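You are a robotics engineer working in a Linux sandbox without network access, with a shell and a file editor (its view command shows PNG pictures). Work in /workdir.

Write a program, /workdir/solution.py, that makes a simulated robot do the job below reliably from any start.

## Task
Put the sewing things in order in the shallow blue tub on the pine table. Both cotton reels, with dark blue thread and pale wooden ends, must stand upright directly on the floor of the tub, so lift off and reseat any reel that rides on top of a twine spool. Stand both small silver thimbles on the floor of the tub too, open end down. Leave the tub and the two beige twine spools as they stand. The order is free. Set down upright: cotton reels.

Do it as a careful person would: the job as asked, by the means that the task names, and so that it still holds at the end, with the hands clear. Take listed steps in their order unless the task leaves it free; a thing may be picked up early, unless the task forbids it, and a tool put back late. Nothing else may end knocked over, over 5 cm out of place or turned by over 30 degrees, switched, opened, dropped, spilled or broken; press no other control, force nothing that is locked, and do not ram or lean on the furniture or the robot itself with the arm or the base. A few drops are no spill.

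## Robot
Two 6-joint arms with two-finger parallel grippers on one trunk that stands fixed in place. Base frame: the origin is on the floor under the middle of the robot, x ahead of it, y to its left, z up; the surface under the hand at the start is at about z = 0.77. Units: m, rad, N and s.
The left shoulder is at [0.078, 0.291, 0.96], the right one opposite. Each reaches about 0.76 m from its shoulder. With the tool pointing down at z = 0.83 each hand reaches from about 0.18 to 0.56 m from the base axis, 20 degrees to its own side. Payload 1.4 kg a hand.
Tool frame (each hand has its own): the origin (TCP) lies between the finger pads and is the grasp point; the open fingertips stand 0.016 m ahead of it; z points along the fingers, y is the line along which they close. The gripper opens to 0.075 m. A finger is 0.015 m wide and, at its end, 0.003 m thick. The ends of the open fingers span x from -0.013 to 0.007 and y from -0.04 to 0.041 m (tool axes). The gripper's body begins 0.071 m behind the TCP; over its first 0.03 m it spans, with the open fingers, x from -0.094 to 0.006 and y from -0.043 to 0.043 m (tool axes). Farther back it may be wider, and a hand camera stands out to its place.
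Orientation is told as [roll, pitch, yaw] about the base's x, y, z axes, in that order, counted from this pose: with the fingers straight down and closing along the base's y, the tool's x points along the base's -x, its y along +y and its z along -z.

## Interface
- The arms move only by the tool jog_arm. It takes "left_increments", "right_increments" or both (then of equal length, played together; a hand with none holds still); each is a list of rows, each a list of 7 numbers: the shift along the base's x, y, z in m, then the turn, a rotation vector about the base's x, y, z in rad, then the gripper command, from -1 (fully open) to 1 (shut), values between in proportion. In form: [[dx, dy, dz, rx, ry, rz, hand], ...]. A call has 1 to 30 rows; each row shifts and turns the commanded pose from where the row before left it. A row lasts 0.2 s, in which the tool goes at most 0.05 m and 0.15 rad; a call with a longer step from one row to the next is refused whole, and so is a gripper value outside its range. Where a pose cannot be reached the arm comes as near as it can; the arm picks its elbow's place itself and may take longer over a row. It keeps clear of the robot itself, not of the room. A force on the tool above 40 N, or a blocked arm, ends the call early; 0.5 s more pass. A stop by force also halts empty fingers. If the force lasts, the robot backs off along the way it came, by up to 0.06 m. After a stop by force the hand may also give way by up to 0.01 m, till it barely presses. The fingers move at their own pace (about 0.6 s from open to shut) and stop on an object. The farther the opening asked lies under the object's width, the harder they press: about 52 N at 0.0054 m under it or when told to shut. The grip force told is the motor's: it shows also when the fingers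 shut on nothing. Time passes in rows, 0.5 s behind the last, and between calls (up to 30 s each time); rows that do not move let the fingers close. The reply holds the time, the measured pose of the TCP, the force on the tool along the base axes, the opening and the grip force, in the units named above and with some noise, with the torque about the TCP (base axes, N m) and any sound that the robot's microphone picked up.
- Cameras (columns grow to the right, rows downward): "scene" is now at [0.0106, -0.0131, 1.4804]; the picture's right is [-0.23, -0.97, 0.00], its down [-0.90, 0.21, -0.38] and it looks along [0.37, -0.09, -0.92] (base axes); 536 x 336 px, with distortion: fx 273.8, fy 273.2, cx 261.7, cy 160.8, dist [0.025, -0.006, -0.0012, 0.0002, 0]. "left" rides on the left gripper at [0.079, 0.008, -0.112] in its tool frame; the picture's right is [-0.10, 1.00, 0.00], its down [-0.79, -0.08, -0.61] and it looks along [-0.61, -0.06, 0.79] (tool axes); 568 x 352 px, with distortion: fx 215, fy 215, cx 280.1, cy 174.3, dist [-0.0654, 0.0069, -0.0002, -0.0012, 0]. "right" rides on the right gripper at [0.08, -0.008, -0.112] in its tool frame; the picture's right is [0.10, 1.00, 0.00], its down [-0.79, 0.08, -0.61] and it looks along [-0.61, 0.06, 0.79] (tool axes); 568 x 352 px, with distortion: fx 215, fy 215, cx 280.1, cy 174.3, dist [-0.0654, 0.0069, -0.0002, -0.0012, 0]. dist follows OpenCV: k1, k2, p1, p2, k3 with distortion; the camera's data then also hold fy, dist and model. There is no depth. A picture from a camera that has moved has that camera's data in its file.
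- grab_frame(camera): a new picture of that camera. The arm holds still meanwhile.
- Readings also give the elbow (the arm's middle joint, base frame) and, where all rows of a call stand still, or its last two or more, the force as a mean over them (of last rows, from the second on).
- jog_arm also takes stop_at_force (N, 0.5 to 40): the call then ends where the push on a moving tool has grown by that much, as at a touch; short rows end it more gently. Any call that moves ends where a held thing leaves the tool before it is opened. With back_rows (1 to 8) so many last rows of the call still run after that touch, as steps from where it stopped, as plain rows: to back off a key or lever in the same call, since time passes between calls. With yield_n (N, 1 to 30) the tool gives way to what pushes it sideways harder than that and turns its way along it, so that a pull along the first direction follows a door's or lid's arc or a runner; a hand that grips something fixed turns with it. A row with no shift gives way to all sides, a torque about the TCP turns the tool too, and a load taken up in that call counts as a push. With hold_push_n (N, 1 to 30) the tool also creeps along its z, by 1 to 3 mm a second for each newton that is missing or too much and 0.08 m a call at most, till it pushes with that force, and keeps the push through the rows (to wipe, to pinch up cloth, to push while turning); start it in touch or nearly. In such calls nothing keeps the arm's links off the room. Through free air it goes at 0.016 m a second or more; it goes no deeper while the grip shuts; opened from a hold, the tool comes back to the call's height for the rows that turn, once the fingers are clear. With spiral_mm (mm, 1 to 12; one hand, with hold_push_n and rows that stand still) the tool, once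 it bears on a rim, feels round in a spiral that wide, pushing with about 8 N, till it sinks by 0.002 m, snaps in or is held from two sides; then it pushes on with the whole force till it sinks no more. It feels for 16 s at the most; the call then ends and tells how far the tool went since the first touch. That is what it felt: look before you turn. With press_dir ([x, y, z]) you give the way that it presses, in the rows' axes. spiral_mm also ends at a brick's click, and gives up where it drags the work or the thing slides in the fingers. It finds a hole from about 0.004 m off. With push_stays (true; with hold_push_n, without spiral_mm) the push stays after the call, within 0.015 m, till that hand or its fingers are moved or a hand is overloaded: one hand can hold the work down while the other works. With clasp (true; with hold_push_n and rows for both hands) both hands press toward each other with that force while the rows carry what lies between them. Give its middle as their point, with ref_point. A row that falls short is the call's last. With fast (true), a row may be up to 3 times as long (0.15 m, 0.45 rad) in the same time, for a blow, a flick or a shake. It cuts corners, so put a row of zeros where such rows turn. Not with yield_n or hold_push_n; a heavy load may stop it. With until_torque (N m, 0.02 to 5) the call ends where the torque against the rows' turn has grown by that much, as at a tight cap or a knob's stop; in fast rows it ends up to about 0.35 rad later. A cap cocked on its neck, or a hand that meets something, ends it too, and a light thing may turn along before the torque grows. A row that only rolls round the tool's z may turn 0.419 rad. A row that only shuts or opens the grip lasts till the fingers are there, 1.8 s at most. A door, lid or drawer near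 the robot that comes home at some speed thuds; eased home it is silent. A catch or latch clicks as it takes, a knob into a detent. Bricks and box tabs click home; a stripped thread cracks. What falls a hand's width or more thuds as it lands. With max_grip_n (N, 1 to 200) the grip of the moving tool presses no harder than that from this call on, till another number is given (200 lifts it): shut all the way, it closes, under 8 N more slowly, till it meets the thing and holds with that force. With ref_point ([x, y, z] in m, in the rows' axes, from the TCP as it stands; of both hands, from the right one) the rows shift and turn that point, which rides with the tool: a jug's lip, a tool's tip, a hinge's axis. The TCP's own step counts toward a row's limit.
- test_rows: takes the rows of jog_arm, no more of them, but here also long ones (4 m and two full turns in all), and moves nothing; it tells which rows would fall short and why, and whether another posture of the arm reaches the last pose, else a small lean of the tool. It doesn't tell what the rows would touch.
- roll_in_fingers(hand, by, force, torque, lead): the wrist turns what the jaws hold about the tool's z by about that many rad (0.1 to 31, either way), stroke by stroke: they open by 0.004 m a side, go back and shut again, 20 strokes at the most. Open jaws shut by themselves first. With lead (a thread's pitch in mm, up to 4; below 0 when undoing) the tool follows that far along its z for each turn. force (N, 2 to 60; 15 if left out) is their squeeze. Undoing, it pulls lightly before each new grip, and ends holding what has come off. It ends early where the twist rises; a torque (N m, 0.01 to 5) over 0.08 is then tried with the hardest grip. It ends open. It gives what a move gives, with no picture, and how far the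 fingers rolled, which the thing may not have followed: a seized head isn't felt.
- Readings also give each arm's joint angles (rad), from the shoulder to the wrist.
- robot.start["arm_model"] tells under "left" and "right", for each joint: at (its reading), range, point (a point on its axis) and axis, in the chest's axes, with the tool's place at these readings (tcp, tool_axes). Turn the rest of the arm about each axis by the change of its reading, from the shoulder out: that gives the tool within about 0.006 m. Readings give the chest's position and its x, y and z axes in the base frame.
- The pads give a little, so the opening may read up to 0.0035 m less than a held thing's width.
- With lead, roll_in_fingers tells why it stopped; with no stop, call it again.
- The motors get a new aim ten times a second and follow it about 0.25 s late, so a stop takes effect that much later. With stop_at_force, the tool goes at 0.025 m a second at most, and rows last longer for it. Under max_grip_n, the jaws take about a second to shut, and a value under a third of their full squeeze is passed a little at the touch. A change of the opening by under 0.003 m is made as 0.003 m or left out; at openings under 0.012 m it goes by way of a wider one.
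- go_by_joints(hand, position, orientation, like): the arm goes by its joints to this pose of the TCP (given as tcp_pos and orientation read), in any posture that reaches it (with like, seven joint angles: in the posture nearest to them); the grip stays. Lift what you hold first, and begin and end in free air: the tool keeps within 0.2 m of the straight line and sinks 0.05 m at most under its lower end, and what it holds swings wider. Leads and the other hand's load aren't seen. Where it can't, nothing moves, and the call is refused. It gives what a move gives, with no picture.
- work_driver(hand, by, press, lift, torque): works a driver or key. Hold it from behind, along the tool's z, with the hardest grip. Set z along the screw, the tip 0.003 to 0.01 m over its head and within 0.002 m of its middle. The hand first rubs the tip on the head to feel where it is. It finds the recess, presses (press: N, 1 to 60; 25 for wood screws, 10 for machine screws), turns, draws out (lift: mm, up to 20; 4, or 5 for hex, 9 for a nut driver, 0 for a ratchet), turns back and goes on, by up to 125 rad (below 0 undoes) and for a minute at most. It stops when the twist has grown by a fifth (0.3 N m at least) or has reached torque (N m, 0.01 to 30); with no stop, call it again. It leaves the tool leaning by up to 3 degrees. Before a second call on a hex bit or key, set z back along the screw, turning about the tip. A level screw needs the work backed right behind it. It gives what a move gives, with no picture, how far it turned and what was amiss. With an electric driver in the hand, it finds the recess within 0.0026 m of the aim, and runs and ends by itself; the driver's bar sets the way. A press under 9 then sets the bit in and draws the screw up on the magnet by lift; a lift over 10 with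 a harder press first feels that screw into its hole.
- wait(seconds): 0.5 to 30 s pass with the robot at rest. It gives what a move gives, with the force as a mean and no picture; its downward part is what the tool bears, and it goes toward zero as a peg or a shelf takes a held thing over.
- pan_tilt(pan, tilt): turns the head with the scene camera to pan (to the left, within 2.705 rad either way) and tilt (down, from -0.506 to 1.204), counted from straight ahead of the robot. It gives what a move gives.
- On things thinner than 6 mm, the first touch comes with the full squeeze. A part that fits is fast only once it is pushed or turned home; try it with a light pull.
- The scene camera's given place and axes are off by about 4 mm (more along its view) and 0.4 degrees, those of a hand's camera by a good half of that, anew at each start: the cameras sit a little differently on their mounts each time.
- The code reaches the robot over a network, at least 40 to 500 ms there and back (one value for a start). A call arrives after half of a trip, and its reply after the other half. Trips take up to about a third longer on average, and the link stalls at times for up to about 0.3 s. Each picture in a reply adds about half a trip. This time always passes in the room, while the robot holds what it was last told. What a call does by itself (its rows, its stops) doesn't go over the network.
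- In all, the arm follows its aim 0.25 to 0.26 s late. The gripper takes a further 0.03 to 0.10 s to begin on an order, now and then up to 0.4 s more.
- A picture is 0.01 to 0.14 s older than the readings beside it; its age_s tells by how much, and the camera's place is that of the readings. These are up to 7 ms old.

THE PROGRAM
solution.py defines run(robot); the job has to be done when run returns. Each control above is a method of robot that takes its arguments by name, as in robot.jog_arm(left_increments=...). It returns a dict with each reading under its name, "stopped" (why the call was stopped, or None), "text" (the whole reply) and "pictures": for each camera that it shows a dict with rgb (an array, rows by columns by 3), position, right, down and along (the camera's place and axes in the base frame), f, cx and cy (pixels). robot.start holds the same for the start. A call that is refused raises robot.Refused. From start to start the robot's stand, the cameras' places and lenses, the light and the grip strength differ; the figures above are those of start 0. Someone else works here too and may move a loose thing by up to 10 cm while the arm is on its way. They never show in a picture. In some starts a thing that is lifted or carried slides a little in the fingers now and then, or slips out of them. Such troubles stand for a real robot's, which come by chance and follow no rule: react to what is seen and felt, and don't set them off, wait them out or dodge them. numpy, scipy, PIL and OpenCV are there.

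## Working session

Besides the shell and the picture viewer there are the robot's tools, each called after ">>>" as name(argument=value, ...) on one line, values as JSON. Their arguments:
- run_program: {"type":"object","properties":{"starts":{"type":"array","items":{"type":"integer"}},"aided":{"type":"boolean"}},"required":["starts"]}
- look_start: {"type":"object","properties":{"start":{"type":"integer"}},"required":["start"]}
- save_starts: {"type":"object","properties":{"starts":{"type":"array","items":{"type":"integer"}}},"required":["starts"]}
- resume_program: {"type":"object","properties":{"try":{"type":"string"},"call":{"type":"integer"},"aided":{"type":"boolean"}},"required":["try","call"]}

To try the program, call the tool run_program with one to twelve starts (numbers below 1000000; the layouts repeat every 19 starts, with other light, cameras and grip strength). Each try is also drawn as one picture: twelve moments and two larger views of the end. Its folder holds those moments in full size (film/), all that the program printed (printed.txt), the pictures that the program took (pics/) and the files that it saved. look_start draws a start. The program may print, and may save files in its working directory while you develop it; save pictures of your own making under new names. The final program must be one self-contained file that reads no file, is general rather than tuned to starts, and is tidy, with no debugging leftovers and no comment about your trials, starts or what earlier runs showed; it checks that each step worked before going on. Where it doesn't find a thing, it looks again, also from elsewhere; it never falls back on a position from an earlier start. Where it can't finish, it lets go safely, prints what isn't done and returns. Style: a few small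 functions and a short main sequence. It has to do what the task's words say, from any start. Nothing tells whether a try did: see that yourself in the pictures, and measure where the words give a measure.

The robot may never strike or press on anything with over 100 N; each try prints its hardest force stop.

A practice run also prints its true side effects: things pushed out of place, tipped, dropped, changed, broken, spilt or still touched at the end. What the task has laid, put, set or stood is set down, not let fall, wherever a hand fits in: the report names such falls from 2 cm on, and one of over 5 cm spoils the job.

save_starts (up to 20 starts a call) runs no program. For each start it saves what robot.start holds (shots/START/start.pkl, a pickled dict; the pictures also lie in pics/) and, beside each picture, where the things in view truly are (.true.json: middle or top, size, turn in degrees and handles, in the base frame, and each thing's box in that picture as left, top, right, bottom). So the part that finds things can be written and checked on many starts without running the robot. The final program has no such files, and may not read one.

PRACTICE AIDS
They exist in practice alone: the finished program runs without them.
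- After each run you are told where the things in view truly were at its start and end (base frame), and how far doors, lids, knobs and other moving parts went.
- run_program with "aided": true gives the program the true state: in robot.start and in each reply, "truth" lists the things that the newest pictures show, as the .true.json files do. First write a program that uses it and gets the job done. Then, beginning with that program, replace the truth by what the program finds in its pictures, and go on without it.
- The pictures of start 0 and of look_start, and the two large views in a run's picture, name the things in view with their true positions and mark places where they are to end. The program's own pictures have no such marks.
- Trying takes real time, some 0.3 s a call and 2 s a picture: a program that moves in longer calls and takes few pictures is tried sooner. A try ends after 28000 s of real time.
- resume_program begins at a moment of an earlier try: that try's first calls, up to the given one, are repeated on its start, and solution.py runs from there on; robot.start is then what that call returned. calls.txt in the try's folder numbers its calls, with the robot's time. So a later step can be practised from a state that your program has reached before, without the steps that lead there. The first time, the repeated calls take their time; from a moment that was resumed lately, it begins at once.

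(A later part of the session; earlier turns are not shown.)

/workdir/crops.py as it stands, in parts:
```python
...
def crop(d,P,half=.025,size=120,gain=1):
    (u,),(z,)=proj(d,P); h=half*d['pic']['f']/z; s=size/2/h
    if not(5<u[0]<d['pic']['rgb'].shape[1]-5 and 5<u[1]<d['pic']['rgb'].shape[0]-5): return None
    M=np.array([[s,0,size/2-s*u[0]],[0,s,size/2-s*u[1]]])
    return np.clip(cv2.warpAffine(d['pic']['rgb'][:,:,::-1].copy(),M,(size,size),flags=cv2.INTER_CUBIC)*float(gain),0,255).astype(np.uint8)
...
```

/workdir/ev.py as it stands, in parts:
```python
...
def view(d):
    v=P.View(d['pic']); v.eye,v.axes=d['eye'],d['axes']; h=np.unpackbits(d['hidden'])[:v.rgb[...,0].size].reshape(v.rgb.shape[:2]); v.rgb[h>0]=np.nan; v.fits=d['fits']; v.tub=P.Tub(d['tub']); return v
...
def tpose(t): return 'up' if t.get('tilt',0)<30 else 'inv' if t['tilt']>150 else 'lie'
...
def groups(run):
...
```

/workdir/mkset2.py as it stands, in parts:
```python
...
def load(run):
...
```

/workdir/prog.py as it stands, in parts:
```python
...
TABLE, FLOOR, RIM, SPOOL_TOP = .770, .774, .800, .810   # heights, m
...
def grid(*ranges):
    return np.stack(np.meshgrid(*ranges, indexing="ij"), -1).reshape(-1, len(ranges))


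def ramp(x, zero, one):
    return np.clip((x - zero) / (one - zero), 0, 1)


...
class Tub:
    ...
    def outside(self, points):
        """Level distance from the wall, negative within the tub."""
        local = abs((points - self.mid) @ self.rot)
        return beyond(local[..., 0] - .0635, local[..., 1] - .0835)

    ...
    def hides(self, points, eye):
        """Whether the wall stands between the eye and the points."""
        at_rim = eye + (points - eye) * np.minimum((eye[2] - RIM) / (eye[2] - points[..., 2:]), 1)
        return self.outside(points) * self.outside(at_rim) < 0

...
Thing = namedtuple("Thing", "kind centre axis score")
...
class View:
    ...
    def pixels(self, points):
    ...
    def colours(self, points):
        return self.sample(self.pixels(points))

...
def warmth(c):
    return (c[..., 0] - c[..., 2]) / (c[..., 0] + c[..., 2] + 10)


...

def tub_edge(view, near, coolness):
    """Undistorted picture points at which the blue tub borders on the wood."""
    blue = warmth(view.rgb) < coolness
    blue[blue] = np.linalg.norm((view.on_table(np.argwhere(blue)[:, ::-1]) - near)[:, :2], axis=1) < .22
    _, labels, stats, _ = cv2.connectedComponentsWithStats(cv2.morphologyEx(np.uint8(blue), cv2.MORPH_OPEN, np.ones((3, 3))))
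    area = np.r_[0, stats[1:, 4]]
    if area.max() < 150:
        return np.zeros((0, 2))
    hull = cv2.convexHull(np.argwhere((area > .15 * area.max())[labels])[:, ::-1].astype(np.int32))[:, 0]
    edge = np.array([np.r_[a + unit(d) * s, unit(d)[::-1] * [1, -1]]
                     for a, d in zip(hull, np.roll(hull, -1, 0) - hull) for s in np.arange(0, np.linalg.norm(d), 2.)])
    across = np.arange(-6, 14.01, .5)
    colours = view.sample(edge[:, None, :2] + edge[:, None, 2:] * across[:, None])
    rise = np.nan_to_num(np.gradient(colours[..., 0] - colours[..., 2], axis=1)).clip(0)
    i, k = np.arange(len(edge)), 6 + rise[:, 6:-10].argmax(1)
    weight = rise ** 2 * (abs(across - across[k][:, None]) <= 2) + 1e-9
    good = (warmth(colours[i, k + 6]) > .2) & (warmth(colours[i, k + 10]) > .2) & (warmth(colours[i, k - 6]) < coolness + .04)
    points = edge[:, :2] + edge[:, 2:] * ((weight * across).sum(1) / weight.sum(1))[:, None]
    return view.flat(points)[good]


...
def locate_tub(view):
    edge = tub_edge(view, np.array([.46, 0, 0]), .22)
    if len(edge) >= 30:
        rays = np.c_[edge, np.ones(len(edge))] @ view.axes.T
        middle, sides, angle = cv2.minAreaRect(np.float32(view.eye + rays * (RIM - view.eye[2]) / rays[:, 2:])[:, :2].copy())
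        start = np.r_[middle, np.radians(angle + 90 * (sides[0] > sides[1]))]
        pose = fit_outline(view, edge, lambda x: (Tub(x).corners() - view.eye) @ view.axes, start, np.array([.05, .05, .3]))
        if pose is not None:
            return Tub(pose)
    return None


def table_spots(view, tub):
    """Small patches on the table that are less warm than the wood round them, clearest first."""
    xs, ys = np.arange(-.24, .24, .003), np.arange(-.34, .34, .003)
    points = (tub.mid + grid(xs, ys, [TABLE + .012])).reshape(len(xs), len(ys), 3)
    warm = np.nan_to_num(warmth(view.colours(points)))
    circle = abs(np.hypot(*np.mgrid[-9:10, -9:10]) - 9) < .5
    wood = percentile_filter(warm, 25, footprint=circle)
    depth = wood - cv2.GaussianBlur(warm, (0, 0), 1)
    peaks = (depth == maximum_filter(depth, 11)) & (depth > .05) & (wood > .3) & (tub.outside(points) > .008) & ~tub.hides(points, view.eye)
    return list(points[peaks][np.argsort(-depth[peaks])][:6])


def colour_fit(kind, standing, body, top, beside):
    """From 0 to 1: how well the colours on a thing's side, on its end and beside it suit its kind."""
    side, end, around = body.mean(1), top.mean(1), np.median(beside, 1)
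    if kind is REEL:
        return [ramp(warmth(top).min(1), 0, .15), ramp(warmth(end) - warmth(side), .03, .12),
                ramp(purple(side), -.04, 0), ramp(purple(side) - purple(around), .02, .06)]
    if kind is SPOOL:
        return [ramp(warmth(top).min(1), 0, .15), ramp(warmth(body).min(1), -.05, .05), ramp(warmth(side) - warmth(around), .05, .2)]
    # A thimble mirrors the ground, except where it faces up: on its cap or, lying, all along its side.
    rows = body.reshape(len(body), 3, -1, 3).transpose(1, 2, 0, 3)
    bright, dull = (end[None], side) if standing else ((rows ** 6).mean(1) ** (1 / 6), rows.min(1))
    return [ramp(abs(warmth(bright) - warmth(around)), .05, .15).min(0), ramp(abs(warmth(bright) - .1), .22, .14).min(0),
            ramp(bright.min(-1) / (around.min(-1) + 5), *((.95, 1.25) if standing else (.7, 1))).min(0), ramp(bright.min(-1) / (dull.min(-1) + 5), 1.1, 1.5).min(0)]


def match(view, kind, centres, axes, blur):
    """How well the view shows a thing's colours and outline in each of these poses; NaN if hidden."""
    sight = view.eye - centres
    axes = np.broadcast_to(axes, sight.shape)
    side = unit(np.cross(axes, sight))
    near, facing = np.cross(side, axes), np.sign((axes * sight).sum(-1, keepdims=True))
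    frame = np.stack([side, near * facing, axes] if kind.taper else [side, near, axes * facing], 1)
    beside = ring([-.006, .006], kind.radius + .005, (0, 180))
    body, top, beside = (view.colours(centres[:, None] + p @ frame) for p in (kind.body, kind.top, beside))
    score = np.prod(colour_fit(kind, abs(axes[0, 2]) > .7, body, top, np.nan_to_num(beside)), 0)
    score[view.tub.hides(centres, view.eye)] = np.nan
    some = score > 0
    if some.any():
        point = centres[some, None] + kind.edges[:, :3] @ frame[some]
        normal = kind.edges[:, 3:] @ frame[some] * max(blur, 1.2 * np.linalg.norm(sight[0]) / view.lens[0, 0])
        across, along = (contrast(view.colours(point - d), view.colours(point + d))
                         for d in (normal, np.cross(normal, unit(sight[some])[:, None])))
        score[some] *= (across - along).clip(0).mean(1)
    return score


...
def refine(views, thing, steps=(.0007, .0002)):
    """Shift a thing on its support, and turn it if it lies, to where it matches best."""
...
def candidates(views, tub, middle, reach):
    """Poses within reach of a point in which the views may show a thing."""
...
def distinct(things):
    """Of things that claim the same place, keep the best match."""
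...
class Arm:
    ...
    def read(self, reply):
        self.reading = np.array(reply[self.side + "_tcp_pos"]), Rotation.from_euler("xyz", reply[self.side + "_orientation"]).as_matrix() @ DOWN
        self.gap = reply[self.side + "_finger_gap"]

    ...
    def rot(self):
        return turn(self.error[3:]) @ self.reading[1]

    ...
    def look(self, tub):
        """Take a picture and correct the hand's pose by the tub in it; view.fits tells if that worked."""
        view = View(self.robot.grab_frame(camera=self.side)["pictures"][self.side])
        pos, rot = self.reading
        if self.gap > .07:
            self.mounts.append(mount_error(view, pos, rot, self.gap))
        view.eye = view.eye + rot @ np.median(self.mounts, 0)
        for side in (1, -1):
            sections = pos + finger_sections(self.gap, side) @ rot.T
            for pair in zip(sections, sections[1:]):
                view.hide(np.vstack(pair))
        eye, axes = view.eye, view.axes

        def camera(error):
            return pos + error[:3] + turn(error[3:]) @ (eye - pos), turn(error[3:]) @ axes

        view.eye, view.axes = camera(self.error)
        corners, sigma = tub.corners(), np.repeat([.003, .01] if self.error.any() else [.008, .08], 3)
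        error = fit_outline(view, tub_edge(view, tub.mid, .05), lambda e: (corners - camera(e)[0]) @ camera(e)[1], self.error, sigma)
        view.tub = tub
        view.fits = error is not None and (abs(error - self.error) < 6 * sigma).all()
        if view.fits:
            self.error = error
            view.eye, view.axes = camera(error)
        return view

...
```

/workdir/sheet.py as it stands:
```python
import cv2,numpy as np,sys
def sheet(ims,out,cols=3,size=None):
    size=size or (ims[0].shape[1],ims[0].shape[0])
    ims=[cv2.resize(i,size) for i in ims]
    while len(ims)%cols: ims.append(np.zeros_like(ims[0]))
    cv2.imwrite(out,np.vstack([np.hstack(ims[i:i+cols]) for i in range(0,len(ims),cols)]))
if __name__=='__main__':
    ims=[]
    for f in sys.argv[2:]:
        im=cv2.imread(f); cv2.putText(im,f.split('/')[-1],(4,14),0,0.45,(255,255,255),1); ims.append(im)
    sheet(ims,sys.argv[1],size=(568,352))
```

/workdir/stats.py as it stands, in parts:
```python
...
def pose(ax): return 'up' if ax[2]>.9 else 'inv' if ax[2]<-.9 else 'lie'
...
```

```bash
cd /workdir && cat > t25.py <<'EOF'
"""thimbles in the tub in the overlook views: score parts and crops"""
import pickle,numpy as np,glob,cv2,sys,warnings
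import prog as P, ev
from crops import crop
from sheet import sheet
warnings.simplefilter('ignore')
np.set_printoptions(suppress=True,precision=2,linewidth=220)
out=[]
for run in sorted(glob.glob('runs/01[01]_*')):
    for r,tub,p,ds,truth in ev.groups(run):
        if np.linalg.norm((p-tub.mid)[:2])>.01 or len(ds)<3: continue
        ds=ds[:4]; V=[ev.view(d) for d in ds]
        for t in truth:
            c=np.array(t['centre'])
            if t['name']=='thimble' and tub.outside(c)<0 and c[2]<.79:
                th=P.refine(V,P.Thing(P.THIMBLE,c,P.UP,0)); out.append((th.score,run,r,ds,V,th,tub))
out.sort(key=lambda x:x[0]); print(len(out),np.percentile([o[0] for o in out],[0,10,25,50,75,100]))
ims=[]
real=P.colour_fit
for s,run,r,ds,V,th,tub in out[:10]+out[-2:]:
    line=[]
    for d,v in zip(ds,V):
        got=[]
        def spy(*a): x=real(*a); got.append(np.array(x)[:,0]); return x
        P.colour_fit=spy; m=P.match(v,P.THIMBLE,th.centre[None],P.UP,0)[0]; P.colour_fit=real
        line.append('%s e%.2f'%(got[0].round(1),m/max(np.prod(got[0]),1e-6)))
        im=crop(d,th.centre,size=180); ims.append(im if im is not None else np.zeros((180,180,3),np.uint8))
    print(run[9:],r,'%.2f'%s,((th.centre-tub.mid)[:2]*1000).round(),*line)
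sheet(ims,'view/a.png',cols=8)
EOF
python t25.py
```

```text
72 [0.07 0.11 0.15 0.18 0.19 0.3 ]
start20 6 0.07 [-26.  51.] [1. 1. 1. 1.] e0.25 [1.  1.  0.6 1. ] e0.23 [0.8 1.  0.2 1. ] e0.26 [0.4 1.  0.  1. ] e0.00
start7 5 0.08 [-27.  50.] [1. 1. 1. 1.] e0.18 [1.  1.  0.3 1. ] e0.29 [1.  1.  0.4 1. ] e0.28 [0.6 1.  0.1 1. ] e0.23
start20 7 0.09 [-27.  51.] [1. 1. 1. 1.] e0.28 [1.  1.  0.6 1. ] e0.25 [0.9 1.  0.3 1. ] e0.25 [0.5 1.  0.  1. ] e0.00
start20 8 0.09 [-27.  51.] [1. 1. 1. 1.] e0.24 [1.  1.  0.7 1. ] e0.24 [0.8 1.  0.3 1. ] e0.26 [0.6 1.  0.  1. ] e0.00
start17 6 0.09 [-25.  50.] [1. 1. 1. 1.] e0.17 [1.  1.  0.6 1. ] e0.26 [0.9 1.  0.3 1. ] e0.25 [0.7 1.  0.1 1. ] e0.24
start7 6 0.10 [-26.  50.] [1. 1. 1. 1.] e0.19 [1.  1.  0.4 1. ] e0.27 [1.  1.  0.5 1. ] e0.26 [0.6 1.  0.1 1. ] e0.24
start17 7 0.10 [-25.  50.] [1. 1. 1. 1.] e0.19 [1.  1.  0.5 1. ] e0.23 [1.  1.  0.3 1. ] e0.27 [0.7 1.  0.2 1. ] e0.25
start7 7 0.10 [-26.  51.] [1. 1. 1. 1.] e0.25 [1.  1.  0.4 1. ] e0.28 [0.9 1.  0.6 1. ] e0.26 [0.5 1.  0.1 1. ] e0.22
start18 5 0.11 [-21.  50.] [1. 1. 1. 1.] e0.26 [1.  1.  0.8 1. ] e0.26 [1.  1.  0.5 1. ] e0.28 [0.6 1.  0.  1. ] e0.00
start18 6 0.11 [-21.  50.] [1. 1. 1. 1.] e0.25 [1.  1.  0.9 1. ] e0.24 [1.  1.  0.6 1. ] e0.26 [0.6 1.  0.  1. ] e0.00
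start14 6 0.29 [28. 50.] [1. 1. 1. 1.] e0.22 [1. 1. 1. 1.] e0.31 [1. 1. 1. 1.] e0.35 [1. 1. 1. 1.] e0.31
start23 6 0.30 [27. -4.] [1. 1. 1. 1.] e0.30 [1. 1. 1. 1.] e0.36 [1.  1.  0.9 1. ] e0.32 [0.9 1.  0.9 1. ] e0.33
```

View /workdir/view/a.png

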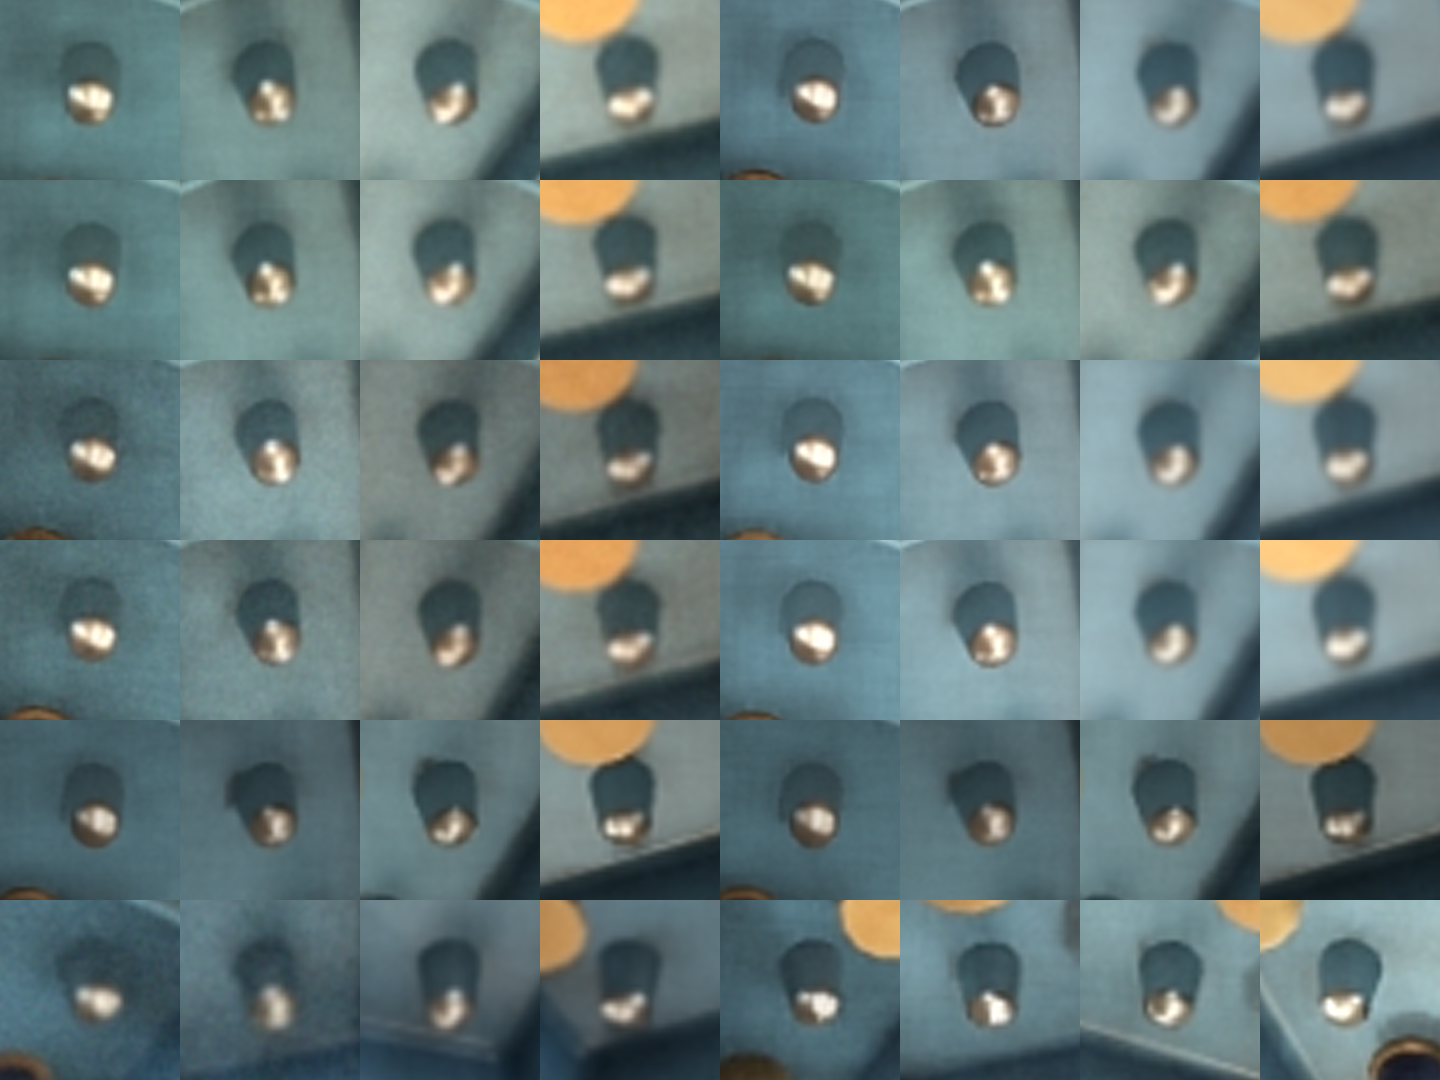

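```bash
cd /workdir && cp prog.py prog_v1.py && cat > ev2.py <<'EOF'
"""batch evaluation of find: true scores by class, best false detections"""
import pickle,numpy as np,sys,glob,importlib,warnings,collections,os
os.environ['OMP_NUM_THREADS']=os.environ['OPENBLAS_NUM_THREADS']='1'
from multiprocessing import Pool
import cv2; cv2.setNumThreads(1)
import prog as P, ev
warnings.simplefilter('ignore')
np.set_printoptions(suppress=True,precision=2,linewidth=220)
def one(run):
    G=[g for g in ev.groups(run) if len(g[3])>1]; last=max(g[0] for g in G); res=[]
    keep={1,last} if '009_' not in run and 'rec' not in sys.argv else set(range(99))
    for r,tub,p,ds,truth in G:
        big=np.linalg.norm((p-tub.mid)[:2])<.01
        if r not in keep or (big and len(ds)<3): continue
        ds=[d for d in ds if d['pos'][2]>.865][:4 if big else 3] if '009_' not in run else (ds[:1]+ds[2:4]+ds[5:6] if big else ds[:3])
        if len(ds)<2: continue
        reach=.11 if big else .05
        C=P.distinct(P.candidates([ev.view(d) for d in ds],tub,p,reach+.02)); C=[k for k in C if abs(k.centre-p)[:2].max()<reach]; used=set()
        for t in truth:
            c=np.array(t['centre'])
            if abs(c-p)[:2].max()>reach+.01: continue
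            good=[k for k in C if k.kind.name==t['name'] and ev.pose(k)==ev.tpose(t) and np.linalg.norm(k.centre-c)<.009]
            used|={id(k) for k in good}
            if abs(c-p)[:2].max()>reach-.015 or (not big and tub.outside(c)<0) or (t['name']=='twine spool' and any(np.linalg.norm(np.array(x['centre'])-c-[0,0,.034])<.01 for x in truth)): continue
            res.append(('true',t['name'].split()[-1]+'-'+ev.tpose(t)+('-T' if tub.outside(c)<0 else ''),good[0].score if good else 0,run[5:],r,big))
        res+=[('false',k.kind.name.split()[-1]+'-'+ev.pose(k)+('-T' if tub.outside(k.centre)<0 else ''),k.score,run[5:],r,big,((k.centre-tub.mid)*1000).round(),[d['call'] for d in ds]) for k in C if id(k) not in used and (big or tub.outside(k.centre)>0)]
    return res
if __name__=='__main__':
    runs=sorted(sum([glob.glob(a) for a in sys.argv[1:]],[]))
    with Pool(2) as p: R=sum(p.map(one,runs,1),[])
    pickle.dump(R,open('ev2.pkl','wb'))
    G=collections.defaultdict(list)
    for r in R:
        if r[0]=='true': G[r[1]].append(r)
    for k in sorted(G):
        g=sorted(G[k],key=lambda r:r[2]); print('%-16s n%3d'%(k,len(g)),np.percentile([r[2] for r in g],[0,10,50,100]),[(r[3],r[4]) for r in g[:2]])
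    for r in sorted([r for r in R if r[0]=='false'],key=lambda r:-r[2])[:10]: print('F',r[1],'%.3f'%r[2],*r[3:])
EOF
time python ev2.py 'runs/009_*' 'runs/01[01]_*'
```

```text
reel-lie         n  3 [0.2  0.21 0.28 0.28] [('009_start5', 4), ('009_start0', 4)]
reel-lie-T       n  2 [0.2  0.2  0.21 0.22] [('009_start7', 4), ('009_start5', 4)]
reel-up          n 22 [0.14 0.18 0.26 0.3 ] [('009_start7', 3), ('009_start0', 4)]
reel-up-T        n 60 [0.18 0.25 0.3  0.4 ] [('010_start10', 6), ('011_start15', 1)]
spool-up-T       n 66 [0.17 0.24 0.31 0.4 ] [('011_start22', 9), ('011_start22', 9)]
thimble-lie      n  1 [0.21 0.21 0.21 0.21] [('009_start0', 4)]
thimble-lie-T    n  3 [0.17 0.17 0.18 0.21] [('009_start7', 4), ('009_start0', 4)]
thimble-up       n 43 [0.24 0.26 0.28 0.32] [('011_start18', 1), ('010_start7', 1)]
thimble-up-T     n 36 [0.09 0.12 0.18 0.3 ] [('011_start20', 8), ('011_start17', 7)]
F thimble-lie-T 0.116 011_start25 1 True [-57. -65. 782.] [6, 8, 11, 13]
F thimble-lie 0.104 009_start5 3 True [-14. -93. 778.] [18, 22, 37, 41]
F spool-up-T 0.101 009_start7 2 True [-25. -46. 792.] [7, 12, 14]
F thimble-lie 0.097 010_start0 1 True [ 83.  46. 778.] [6, 8, 11, 13]
F spool-up-T 0.097 009_start5 2 True [-23. -45. 792.] [7, 12, 14]
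F thimble-lie 0.090 010_start0 1 True [ 83.  31. 778.] [6, 8, 11, 13]
F thimble-lie 0.090 011_start22 1 True [ 82. -14. 778.] [6, 8, 11, 13]
F thimble-lie 0.088 011_start19 1 True [ 83.  47. 778.] [6, 8, 11, 13]
F thimble-lie 0.084 009_start7 3 True [ 74.  70. 778.] [18, 22, 37, 41]
F thimble-lie 0.082 011_start26 5 True [ 77.  57. 778.] [190, 192, 195, 197]
real	2m3.725s
user	3m49.561s
sys	0m9.401s
```

```bash
cd /workdir && python - <<'EOF'
s=open('prog.py').read()
old=s[s.index("    # A thimble mirrors the ground"):s.index("def match(")]
new='''    # A thimble mirrors the ground, except where it faces up: on its cap or, lying, all along its side.
    rows = body.reshape(len(body), 3, -1, 3).transpose(1, 2, 0, 3)
    patches, dull = (top.transpose(1, 0, 2)[None], side) if standing else (rows, rows.min(1))
    bright = (patches ** 6).mean(1) ** (1 / 6)
    return np.min([ramp(abs(warmth(bright) - warmth(dull)), .05, .15), ramp(abs(warmth(bright) - .1), .22, .14),
                   ramp(bright.min(-1) / (around.min(-1) + 5), .8, 1.15), ramp(bright.min(-1) / (dull.min(-1) + 5), 1.2, 1.7)], 1)


'''
open('prog.py','w').write(s.replace(old,new))
EOF
python ev2.py 'runs/009_*' 'runs/01[01]_*'
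```

```text
reel-lie         n  3 [0.2  0.21 0.28 0.28] [('009_start5', 4), ('009_start0', 4)]
reel-lie-T       n  2 [0.2  0.2  0.21 0.22] [('009_start7', 4), ('009_start5', 4)]
reel-up          n 22 [0.14 0.18 0.26 0.3 ] [('009_start7', 3), ('009_start0', 4)]
reel-up-T        n 60 [0.18 0.25 0.3  0.4 ] [('010_start10', 6), ('011_start15', 1)]
spool-up-T       n 66 [0.17 0.24 0.31 0.4 ] [('011_start22', 9), ('011_start22', 9)]
thimble-lie      n  1 [0.18 0.18 0.18 0.18] [('009_start0', 4)]
thimble-lie-T    n  3 [0.   0.   0.   0.12] [('009_start5', 4), ('009_start7', 4)]
thimble-up       n 43 [0.24 0.26 0.28 0.32] [('011_start18', 1), ('010_start13', 1)]
thimble-up-T     n 36 [0.19 0.21 0.24 0.33] [('011_start21', 5), ('011_start18', 8)]
F thimble-lie 0.111 011_start22 1 True [ 81. -20. 778.] [6, 8, 11, 13]
F thimble-lie 0.103 009_start7 3 True [ 74.  51. 778.] [18, 22, 37, 41]
F thimble-lie 0.102 009_start5 4 True [ 73. -16. 778.] [117, 121, 130, 134]
F thimble-lie 0.102 011_start22 9 True [ 80.  60. 778.] [307, 309, 312, 314]
F spool-up-T 0.101 009_start7 2 True [-25. -46. 792.] [7, 12, 14]
F thimble-up-T 0.100 009_start7 4 True [  5.  43. 785.] [107, 111, 120, 124]
F thimble-lie 0.099 009_start7 4 True [ 74.  38. 778.] [107, 111, 120, 124]
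F thimble-lie 0.098 011_start22 1 True [ 80. -47. 778.] [6, 8, 11, 13]
F spool-up-T 0.097 009_start5 2 True [-23. -45. 792.] [7, 12, 14]
F thimble-lie 0.095 009_start0 4 True [ 77.  56. 778.] [107, 111, 120, 124]
```

```bash
cd /workdir && cat > t26.py <<'EOF'
import pickle,numpy as np,glob,cv2,sys,warnings
import prog as P, ev
from crops import crop
from sheet import sheet
warnings.simplefilter('ignore')
np.set_printoptions(suppress=True,precision=2,linewidth=220)
ims=[]
for run in sorted(glob.glob('runs/009_*')):
    for r,tub,p,ds,truth in ev.groups(run):
        big=np.linalg.norm((p-tub.mid)[:2])<.01
        for t in truth:
            c=np.array(t['centre'])
            if t['name']=='thimble' and ev.tpose(t)!='up' and abs(c-p)[:2].max()<(.09 if big else .04) and len(ds)>1:
                print(run,r,t['centre'],t.get('tilt'),len(ds))
                ims+=[im if im is not None else np.zeros((180,180,3),np.uint8) for im in [crop(d,c,size=180) for d in (ds*6)[:6]]]
sheet(ims,'view/a.png',cols=6)
EOF
python t26.py; sed -n 251,268p prog.py
```

```text
runs/009_start0 4 [0.476, 0.089, 0.782] 98 6
runs/009_start0 4 [0.362, 0.233, 0.778] 98 3
runs/009_start5 4 [0.426, 0.048, 0.782] 98 6
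runs/009_start7 4 [0.458, 0.033, 0.782] 98 6
def colour_fit(kind, standing, body, top, beside):
    """From 0 to 1: how well the colours on a thing's side, on its end and beside it suit its kind."""
    side, end, around = body.mean(1), top.mean(1), np.median(beside, 1)
    if kind is REEL:
        return [ramp(warmth(top).min(1), 0, .15), ramp(warmth(end) - warmth(side), .03, .12),
                ramp(purple(side), -.04, 0), ramp(purple(side) - purple(around), .02, .06)]
    if kind is SPOOL:
        return [ramp(warmth(top).min(1), 0, .15), ramp(warmth(body).min(1), -.05, .05), ramp(warmth(side) - warmth(around), .05, .2)]
    # A thimble mirrors the ground, except where it faces up: on its cap or, lying, all along its side.
    rows = body.reshape(len(body), 3, -1, 3).transpose(1, 2, 0, 3)
    patches, dull = (top.transpose(1, 0, 2)[None], side) if standing else (rows, rows.min(1))
    bright = (patches ** 6).mean(1) ** (1 / 6)
    return np.min([ramp(abs(warmth(bright) - warmth(dull)), .05, .15), ramp(abs(warmth(bright) - .1), .22, .14),
                   ramp(bright.min(-1) / (around.min(-1) + 5), .8, 1.15), ramp(bright.min(-1) / (dull.min(-1) + 5), 1.2, 1.7)], 1)


def match(view, kind, centres, axes, blur):
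    """How well the view shows a thing's colours and outline in each of these poses; NaN if hidden."""
```

View /workdir/view/a.png

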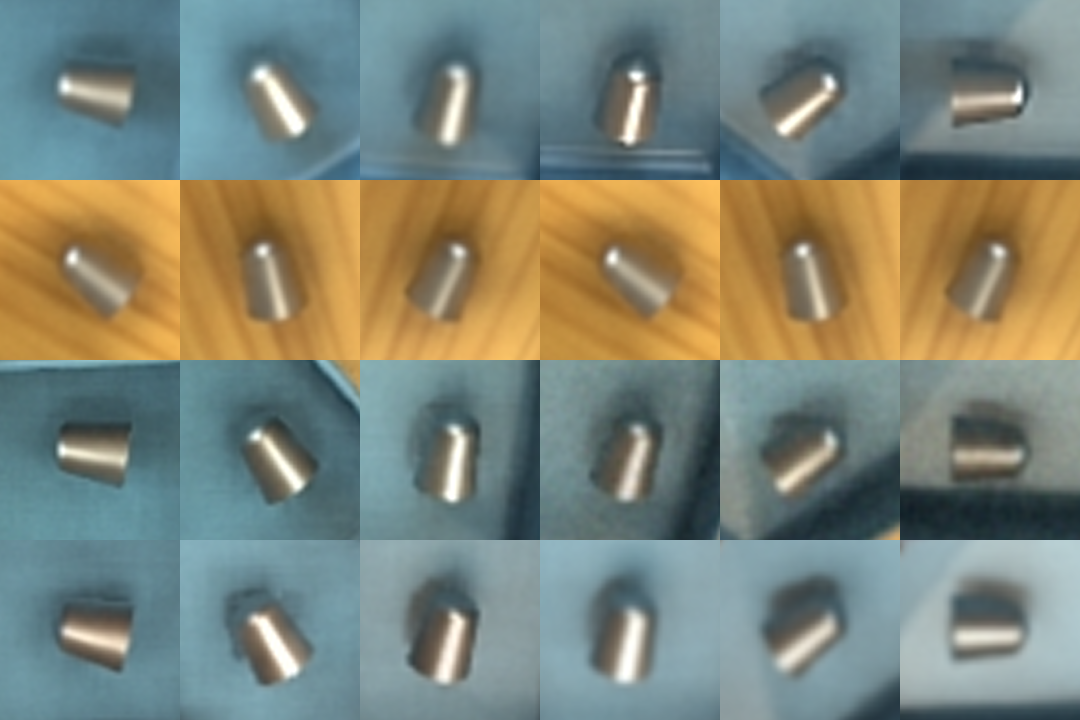

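```bash
cd /workdir && python - <<'EOF'
s=open('prog.py').read()
old=s[s.index("    # A thimble mirrors the ground"):s.index("def match(")]
new='''    # A thimble is bright where it faces up: on its cap or, lying, all along its side. Upright sides mirror the ground.
    rows = body.reshape(len(body), 3, -1, 3).transpose(1, 2, 0, 3)
    patches, dull, ground = (top.transpose(1, 0, 2)[None], side, side) if standing else (rows, rows.min(1), around)
    bright = (patches ** 6).mean(1) ** (1 / 6)
    return np.min([ramp(abs(warmth(bright) - warmth(ground)), .05, .15), ramp(abs(warmth(bright) - .1), .22, .14),
                   ramp(bright.min(-1) / (around.min(-1) + 5), .75, 1.05),
                   ramp(bright.min(-1) / (dull.min(-1) + 5), 1.1, 1.5 + .4 * standing)], 1)


'''
s=s.replace(old,new)
s=s.replace('''def tub_edge(view, near, coolness):
    """Undistorted picture points at which the blue tub borders on the wood."""
    blue = warmth(view.rgb) < coolness
''','''def wood_warmth(view, near):
    warm = warmth(view.colours(near + grid(*[np.arange(-.15, .15, .01)] * 2, [TABLE])[None]))
    return np.median(warm[warm > .1]) if (warm > .1).any() else 1


def tub_edge(view, near, share):
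    """Undistorted picture points at which the tub, with under this share of the wood's warmth, borders on the wood."""
    wood = wood_warmth(view, near)
    blue = warmth(view.rgb) < share * wood
''')
s=s.replace('''    good = (warmth(colours[i, k + 6]) > .2) & (warmth(colours[i, k + 10]) > .2) & (warmth(colours[i, k - 6]) < coolness + .04)
''','''    warm = warmth(colours) / wood
    good = (warm[i, k + 6] > .48) & (warm[i, k + 10] > .48) & (warm[i, k - 6] < share + .1)
''')
s=s.replace("np.array([.46, 0, 0]), .22)","np.array([.46, 0, 0]), .53)").replace("tub_edge(view, tub.mid, .05)","tub_edge(view, tub.mid, .11)")
s=s.replace("warm = np.nan_to_num(warmth(view.colours(points)))\n","warm = np.nan_to_num(warmth(view.colours(points))) / wood_warmth(view, tub.mid)\n")
s=s.replace('''    peaks = (depth == maximum_filter(depth, 11)) & (depth > .05) & (wood > .3) & (tub.outside(points) > .008) & ~tub.hides(points, view.eye)
''','''    peaks = (depth == maximum_filter(depth, 11)) & (depth > .13) & (wood > .72)
    peaks &= (tub.outside(points) > .008) & ~tub.hides(points, view.eye)
''')
open('prog.py','w').write(s)
EOF
python ev2.py 'runs/009_*' 'runs/01[01]_*'
cat > t27.py <<'EOF'
import pickle,numpy as np,collections
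import prog as P
np.set_printoptions(suppress=True,precision=2,linewidth=200)
S=pickle.load(open('scenes.pkl','rb')); E=[];miss=0;n=0;false=collections.Counter()
for run,call,pic,truth in S:
    if not truth or run<'runs/008': continue
    v=P.View(pic); tub=P.locate_tub(v)
    if not tub: print(run,call,'no tub'); continue
    top=np.array([t.get('top') or t['centre'] for t in truth if 'tub' in t['name']][0]); off=(tub.mid-top)*[1,1,0]; E.append([*off[:2]*1000,np.degrees(np.arcsin(tub.rot[1,0]))])
    sp=P.table_spots(v,tub); T=[np.array(t['centre'])+off for t in truth if t['name'] in('thimble','cotton reel') and 'centre' in t and tub.outside(np.array(t['centre'])+off)>0]
    for t in T:
        n+=1
        if min([np.linalg.norm((s-t)[:2]) for s in sp]+[1])>.02: print('missed',run,call,(t-tub.mid).round(3))
    false[run[5:]]+=sum(min([np.linalg.norm((s-t)[:2]) for t in T]+[1])>.02 for s in sp)
E=np.array(E); print(len(E),n,E.mean(0),E.std(0),abs(E).max(0),+false)
EOF
python t27.py
```

```text
reel-lie         n  3 [0.2  0.21 0.28 0.28] [('009_start5', 4), ('009_start0', 4)]
reel-lie-T       n  2 [0.2  0.2  0.21 0.22] [('009_start7', 4), ('009_start5', 4)]
reel-up          n 22 [0.14 0.18 0.26 0.3 ] [('009_start7', 3), ('009_start0', 4)]
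reel-up-T        n 60 [0.18 0.25 0.3  0.4 ] [('010_start10', 6), ('011_start15', 1)]
spool-up-T       n 66 [0.17 0.24 0.31 0.4 ] [('011_start22', 9), ('011_start22', 9)]
thimble-lie      n  1 [0.21 0.21 0.21 0.21] [('009_start0', 4)]
thimble-lie-T    n  3 [0.16 0.17 0.18 0.21] [('009_start7', 4), ('009_start0', 4)]
thimble-up       n 43 [0.24 0.26 0.28 0.32] [('011_start18', 1), ('010_start13', 1)]
thimble-up-T     n 36 [0.18 0.21 0.25 0.33] [('011_start21', 5), ('011_start18', 8)]
F thimble-lie-T 0.116 011_start25 1 True [-57. -65. 782.] [6, 8, 11, 13]
F spool-up-T 0.101 009_start7 2 True [-25. -46. 792.] [7, 12, 14]
F spool-up-T 0.097 009_start5 2 True [-23. -45. 792.] [7, 12, 14]
F thimble-lie 0.094 009_start5 3 True [-14. -93. 778.] [18, 22, 37, 41]
F thimble-lie 0.090 011_start22 1 True [ 82. -14. 778.] [6, 8, 11, 13]
F thimble-lie 0.090 010_start0 1 True [ 83.  46. 778.] [6, 8, 11, 13]
F thimble-lie 0.084 010_start0 1 True [ 83.  30. 778.] [6, 8, 11, 13]
F thimble-lie 0.084 009_start7 3 True [ 74.  70. 778.] [18, 22, 37, 41]
F thimble-lie 0.082 011_start26 5 True [ 77.  57. 778.] [190, 192, 195, 197]
F thimble-lie 0.080 009_start5 4 True [-49. -95. 778.] [117, 121, 130, 134]
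missed runs/009_start5 115 [-0.07  0.19  0.78]
147 276 [0.71 1.36 0.26] [3.78 3.15 0.41] [10.18  8.27  1.83] Counter({'009_start5': np.int64(5)})
```

```bash
cd /workdir && python - <<'EOF'
import pickle,numpy as np,cv2
import prog as P
from sheet import sheet
S=pickle.load(open('scenes.pkl','rb')); ims=[]
for run,call,pic,truth in S:
    if run.startswith('runs/009') and call>100:
        v=P.View(pic); tub=P.locate_tub(v); im=cv2.resize(pic['rgb'][110:240,160:380,::-1],None,fx=3.5,fy=3.5,interpolation=cv2.INTER_CUBIC)
        for s in P.table_spots(v,tub): cv2.circle(im,tuple(np.int32((v.pixels(s)-[160,110]+.5)*3.5)),20,(0,0,255),1)
        ims.append(im); print(run,call,[(t['name'],t['centre'],t.get('tilt')) for t in truth if t['name'] in('thimble','cotton reel')])
sheet(ims,'view/a.png',cols=2)
EOF
```

```text
runs/009_start0 105 [('cotton reel', [0.44, -0.16, 0.785], 90), ('cotton reel', [0.341, -0.072, 0.786], 0), ('thimble', [0.362, 0.233, 0.778], 98), ('thimble', [0.476, 0.089, 0.782], 98)]
runs/009_start5 115 [('cotton reel', [0.4, -0.208, 0.785], 90), ('cotton reel', [0.427, -0.016, 0.789], 90), ('thimble', [0.339, 0.179, 0.781], 0), ('thimble', [0.426, 0.048, 0.782], 98)]
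runs/009_start7 105 [('cotton reel', [0.446, -0.204, 0.785], 90), ('cotton reel', [0.468, -0.018, 0.789], 90), ('thimble', [0.361, 0.056, 0.781], 0), ('thimble', [0.458, 0.033, 0.782], 98)]
```

View /workdir/view/a.png

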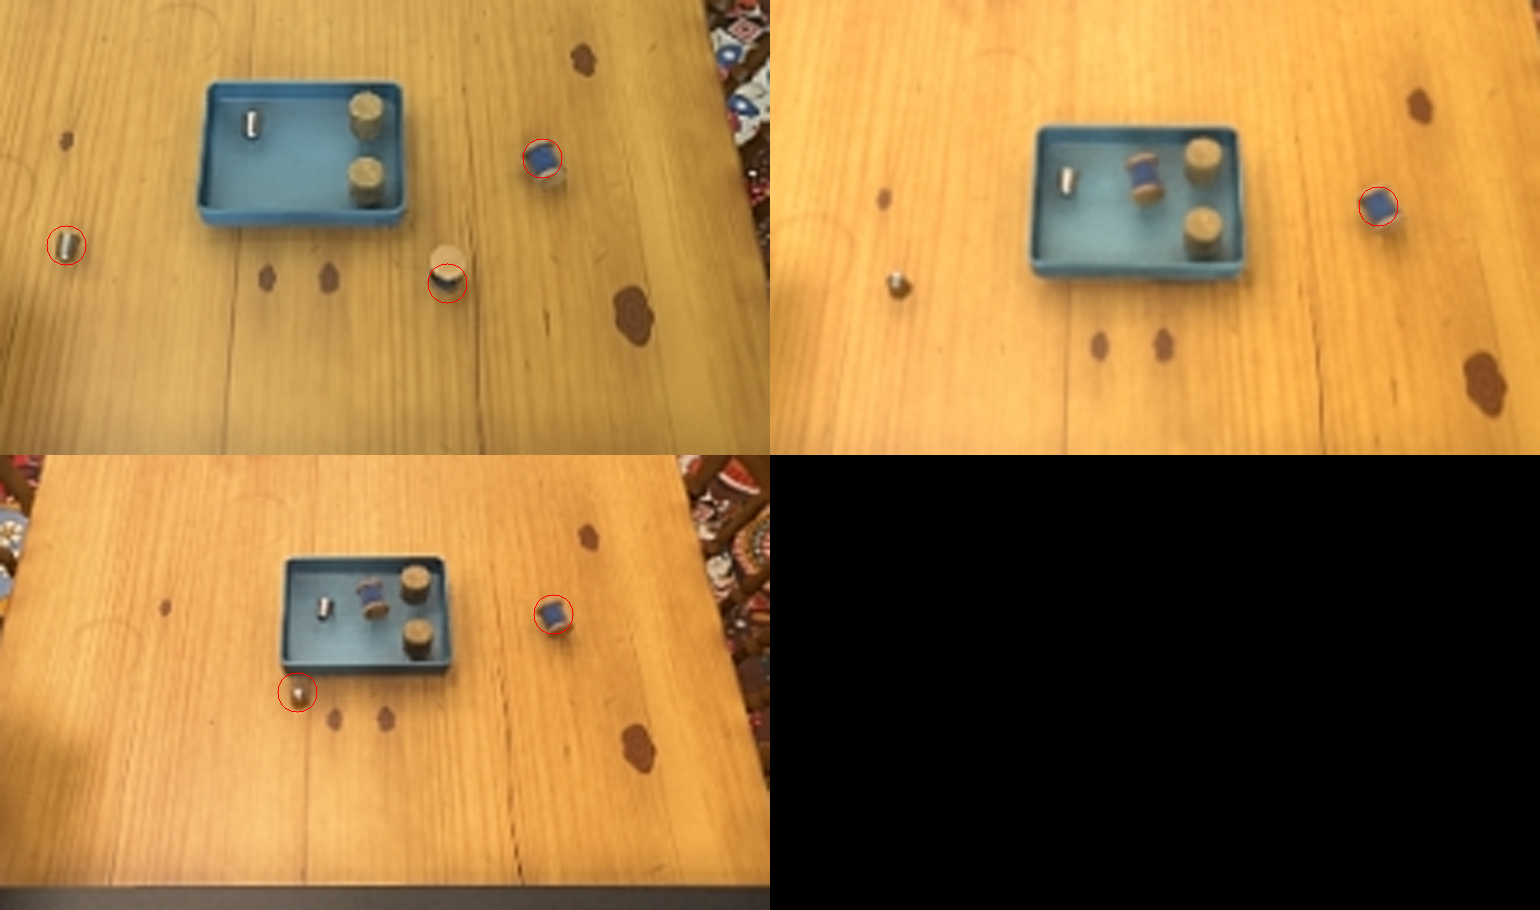

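```bash
cd /workdir && python - <<'EOF'
import pickle,numpy as np,cv2
import prog as P
S=pickle.load(open('scenes.pkl','rb')); ims=[]
for run,call,pic,truth in S:
    if run=='runs/009_start5' and call>100:
        v=P.View(pic); tub=P.locate_tub(v); im=cv2.resize(pic['rgb'][:,:,::-1],None,fx=2,fy=2,interpolation=cv2.INTER_CUBIC)
        for s in P.table_spots(v,tub): cv2.circle(im,tuple(np.int32((v.pixels(s)+.5)*2)),12,(0,255,0),2); print((s-tub.mid).round(3))
        cv2.imwrite('view/a.png',im)
EOF
```

```text
[-0.003 -0.196  0.782]
[-0.24  -0.304  0.782]
[-0.24   0.275  0.782]
[-0.24  -0.208  0.782]
[-0.24  -0.157  0.782]
[-0.24  -0.274  0.782]
```

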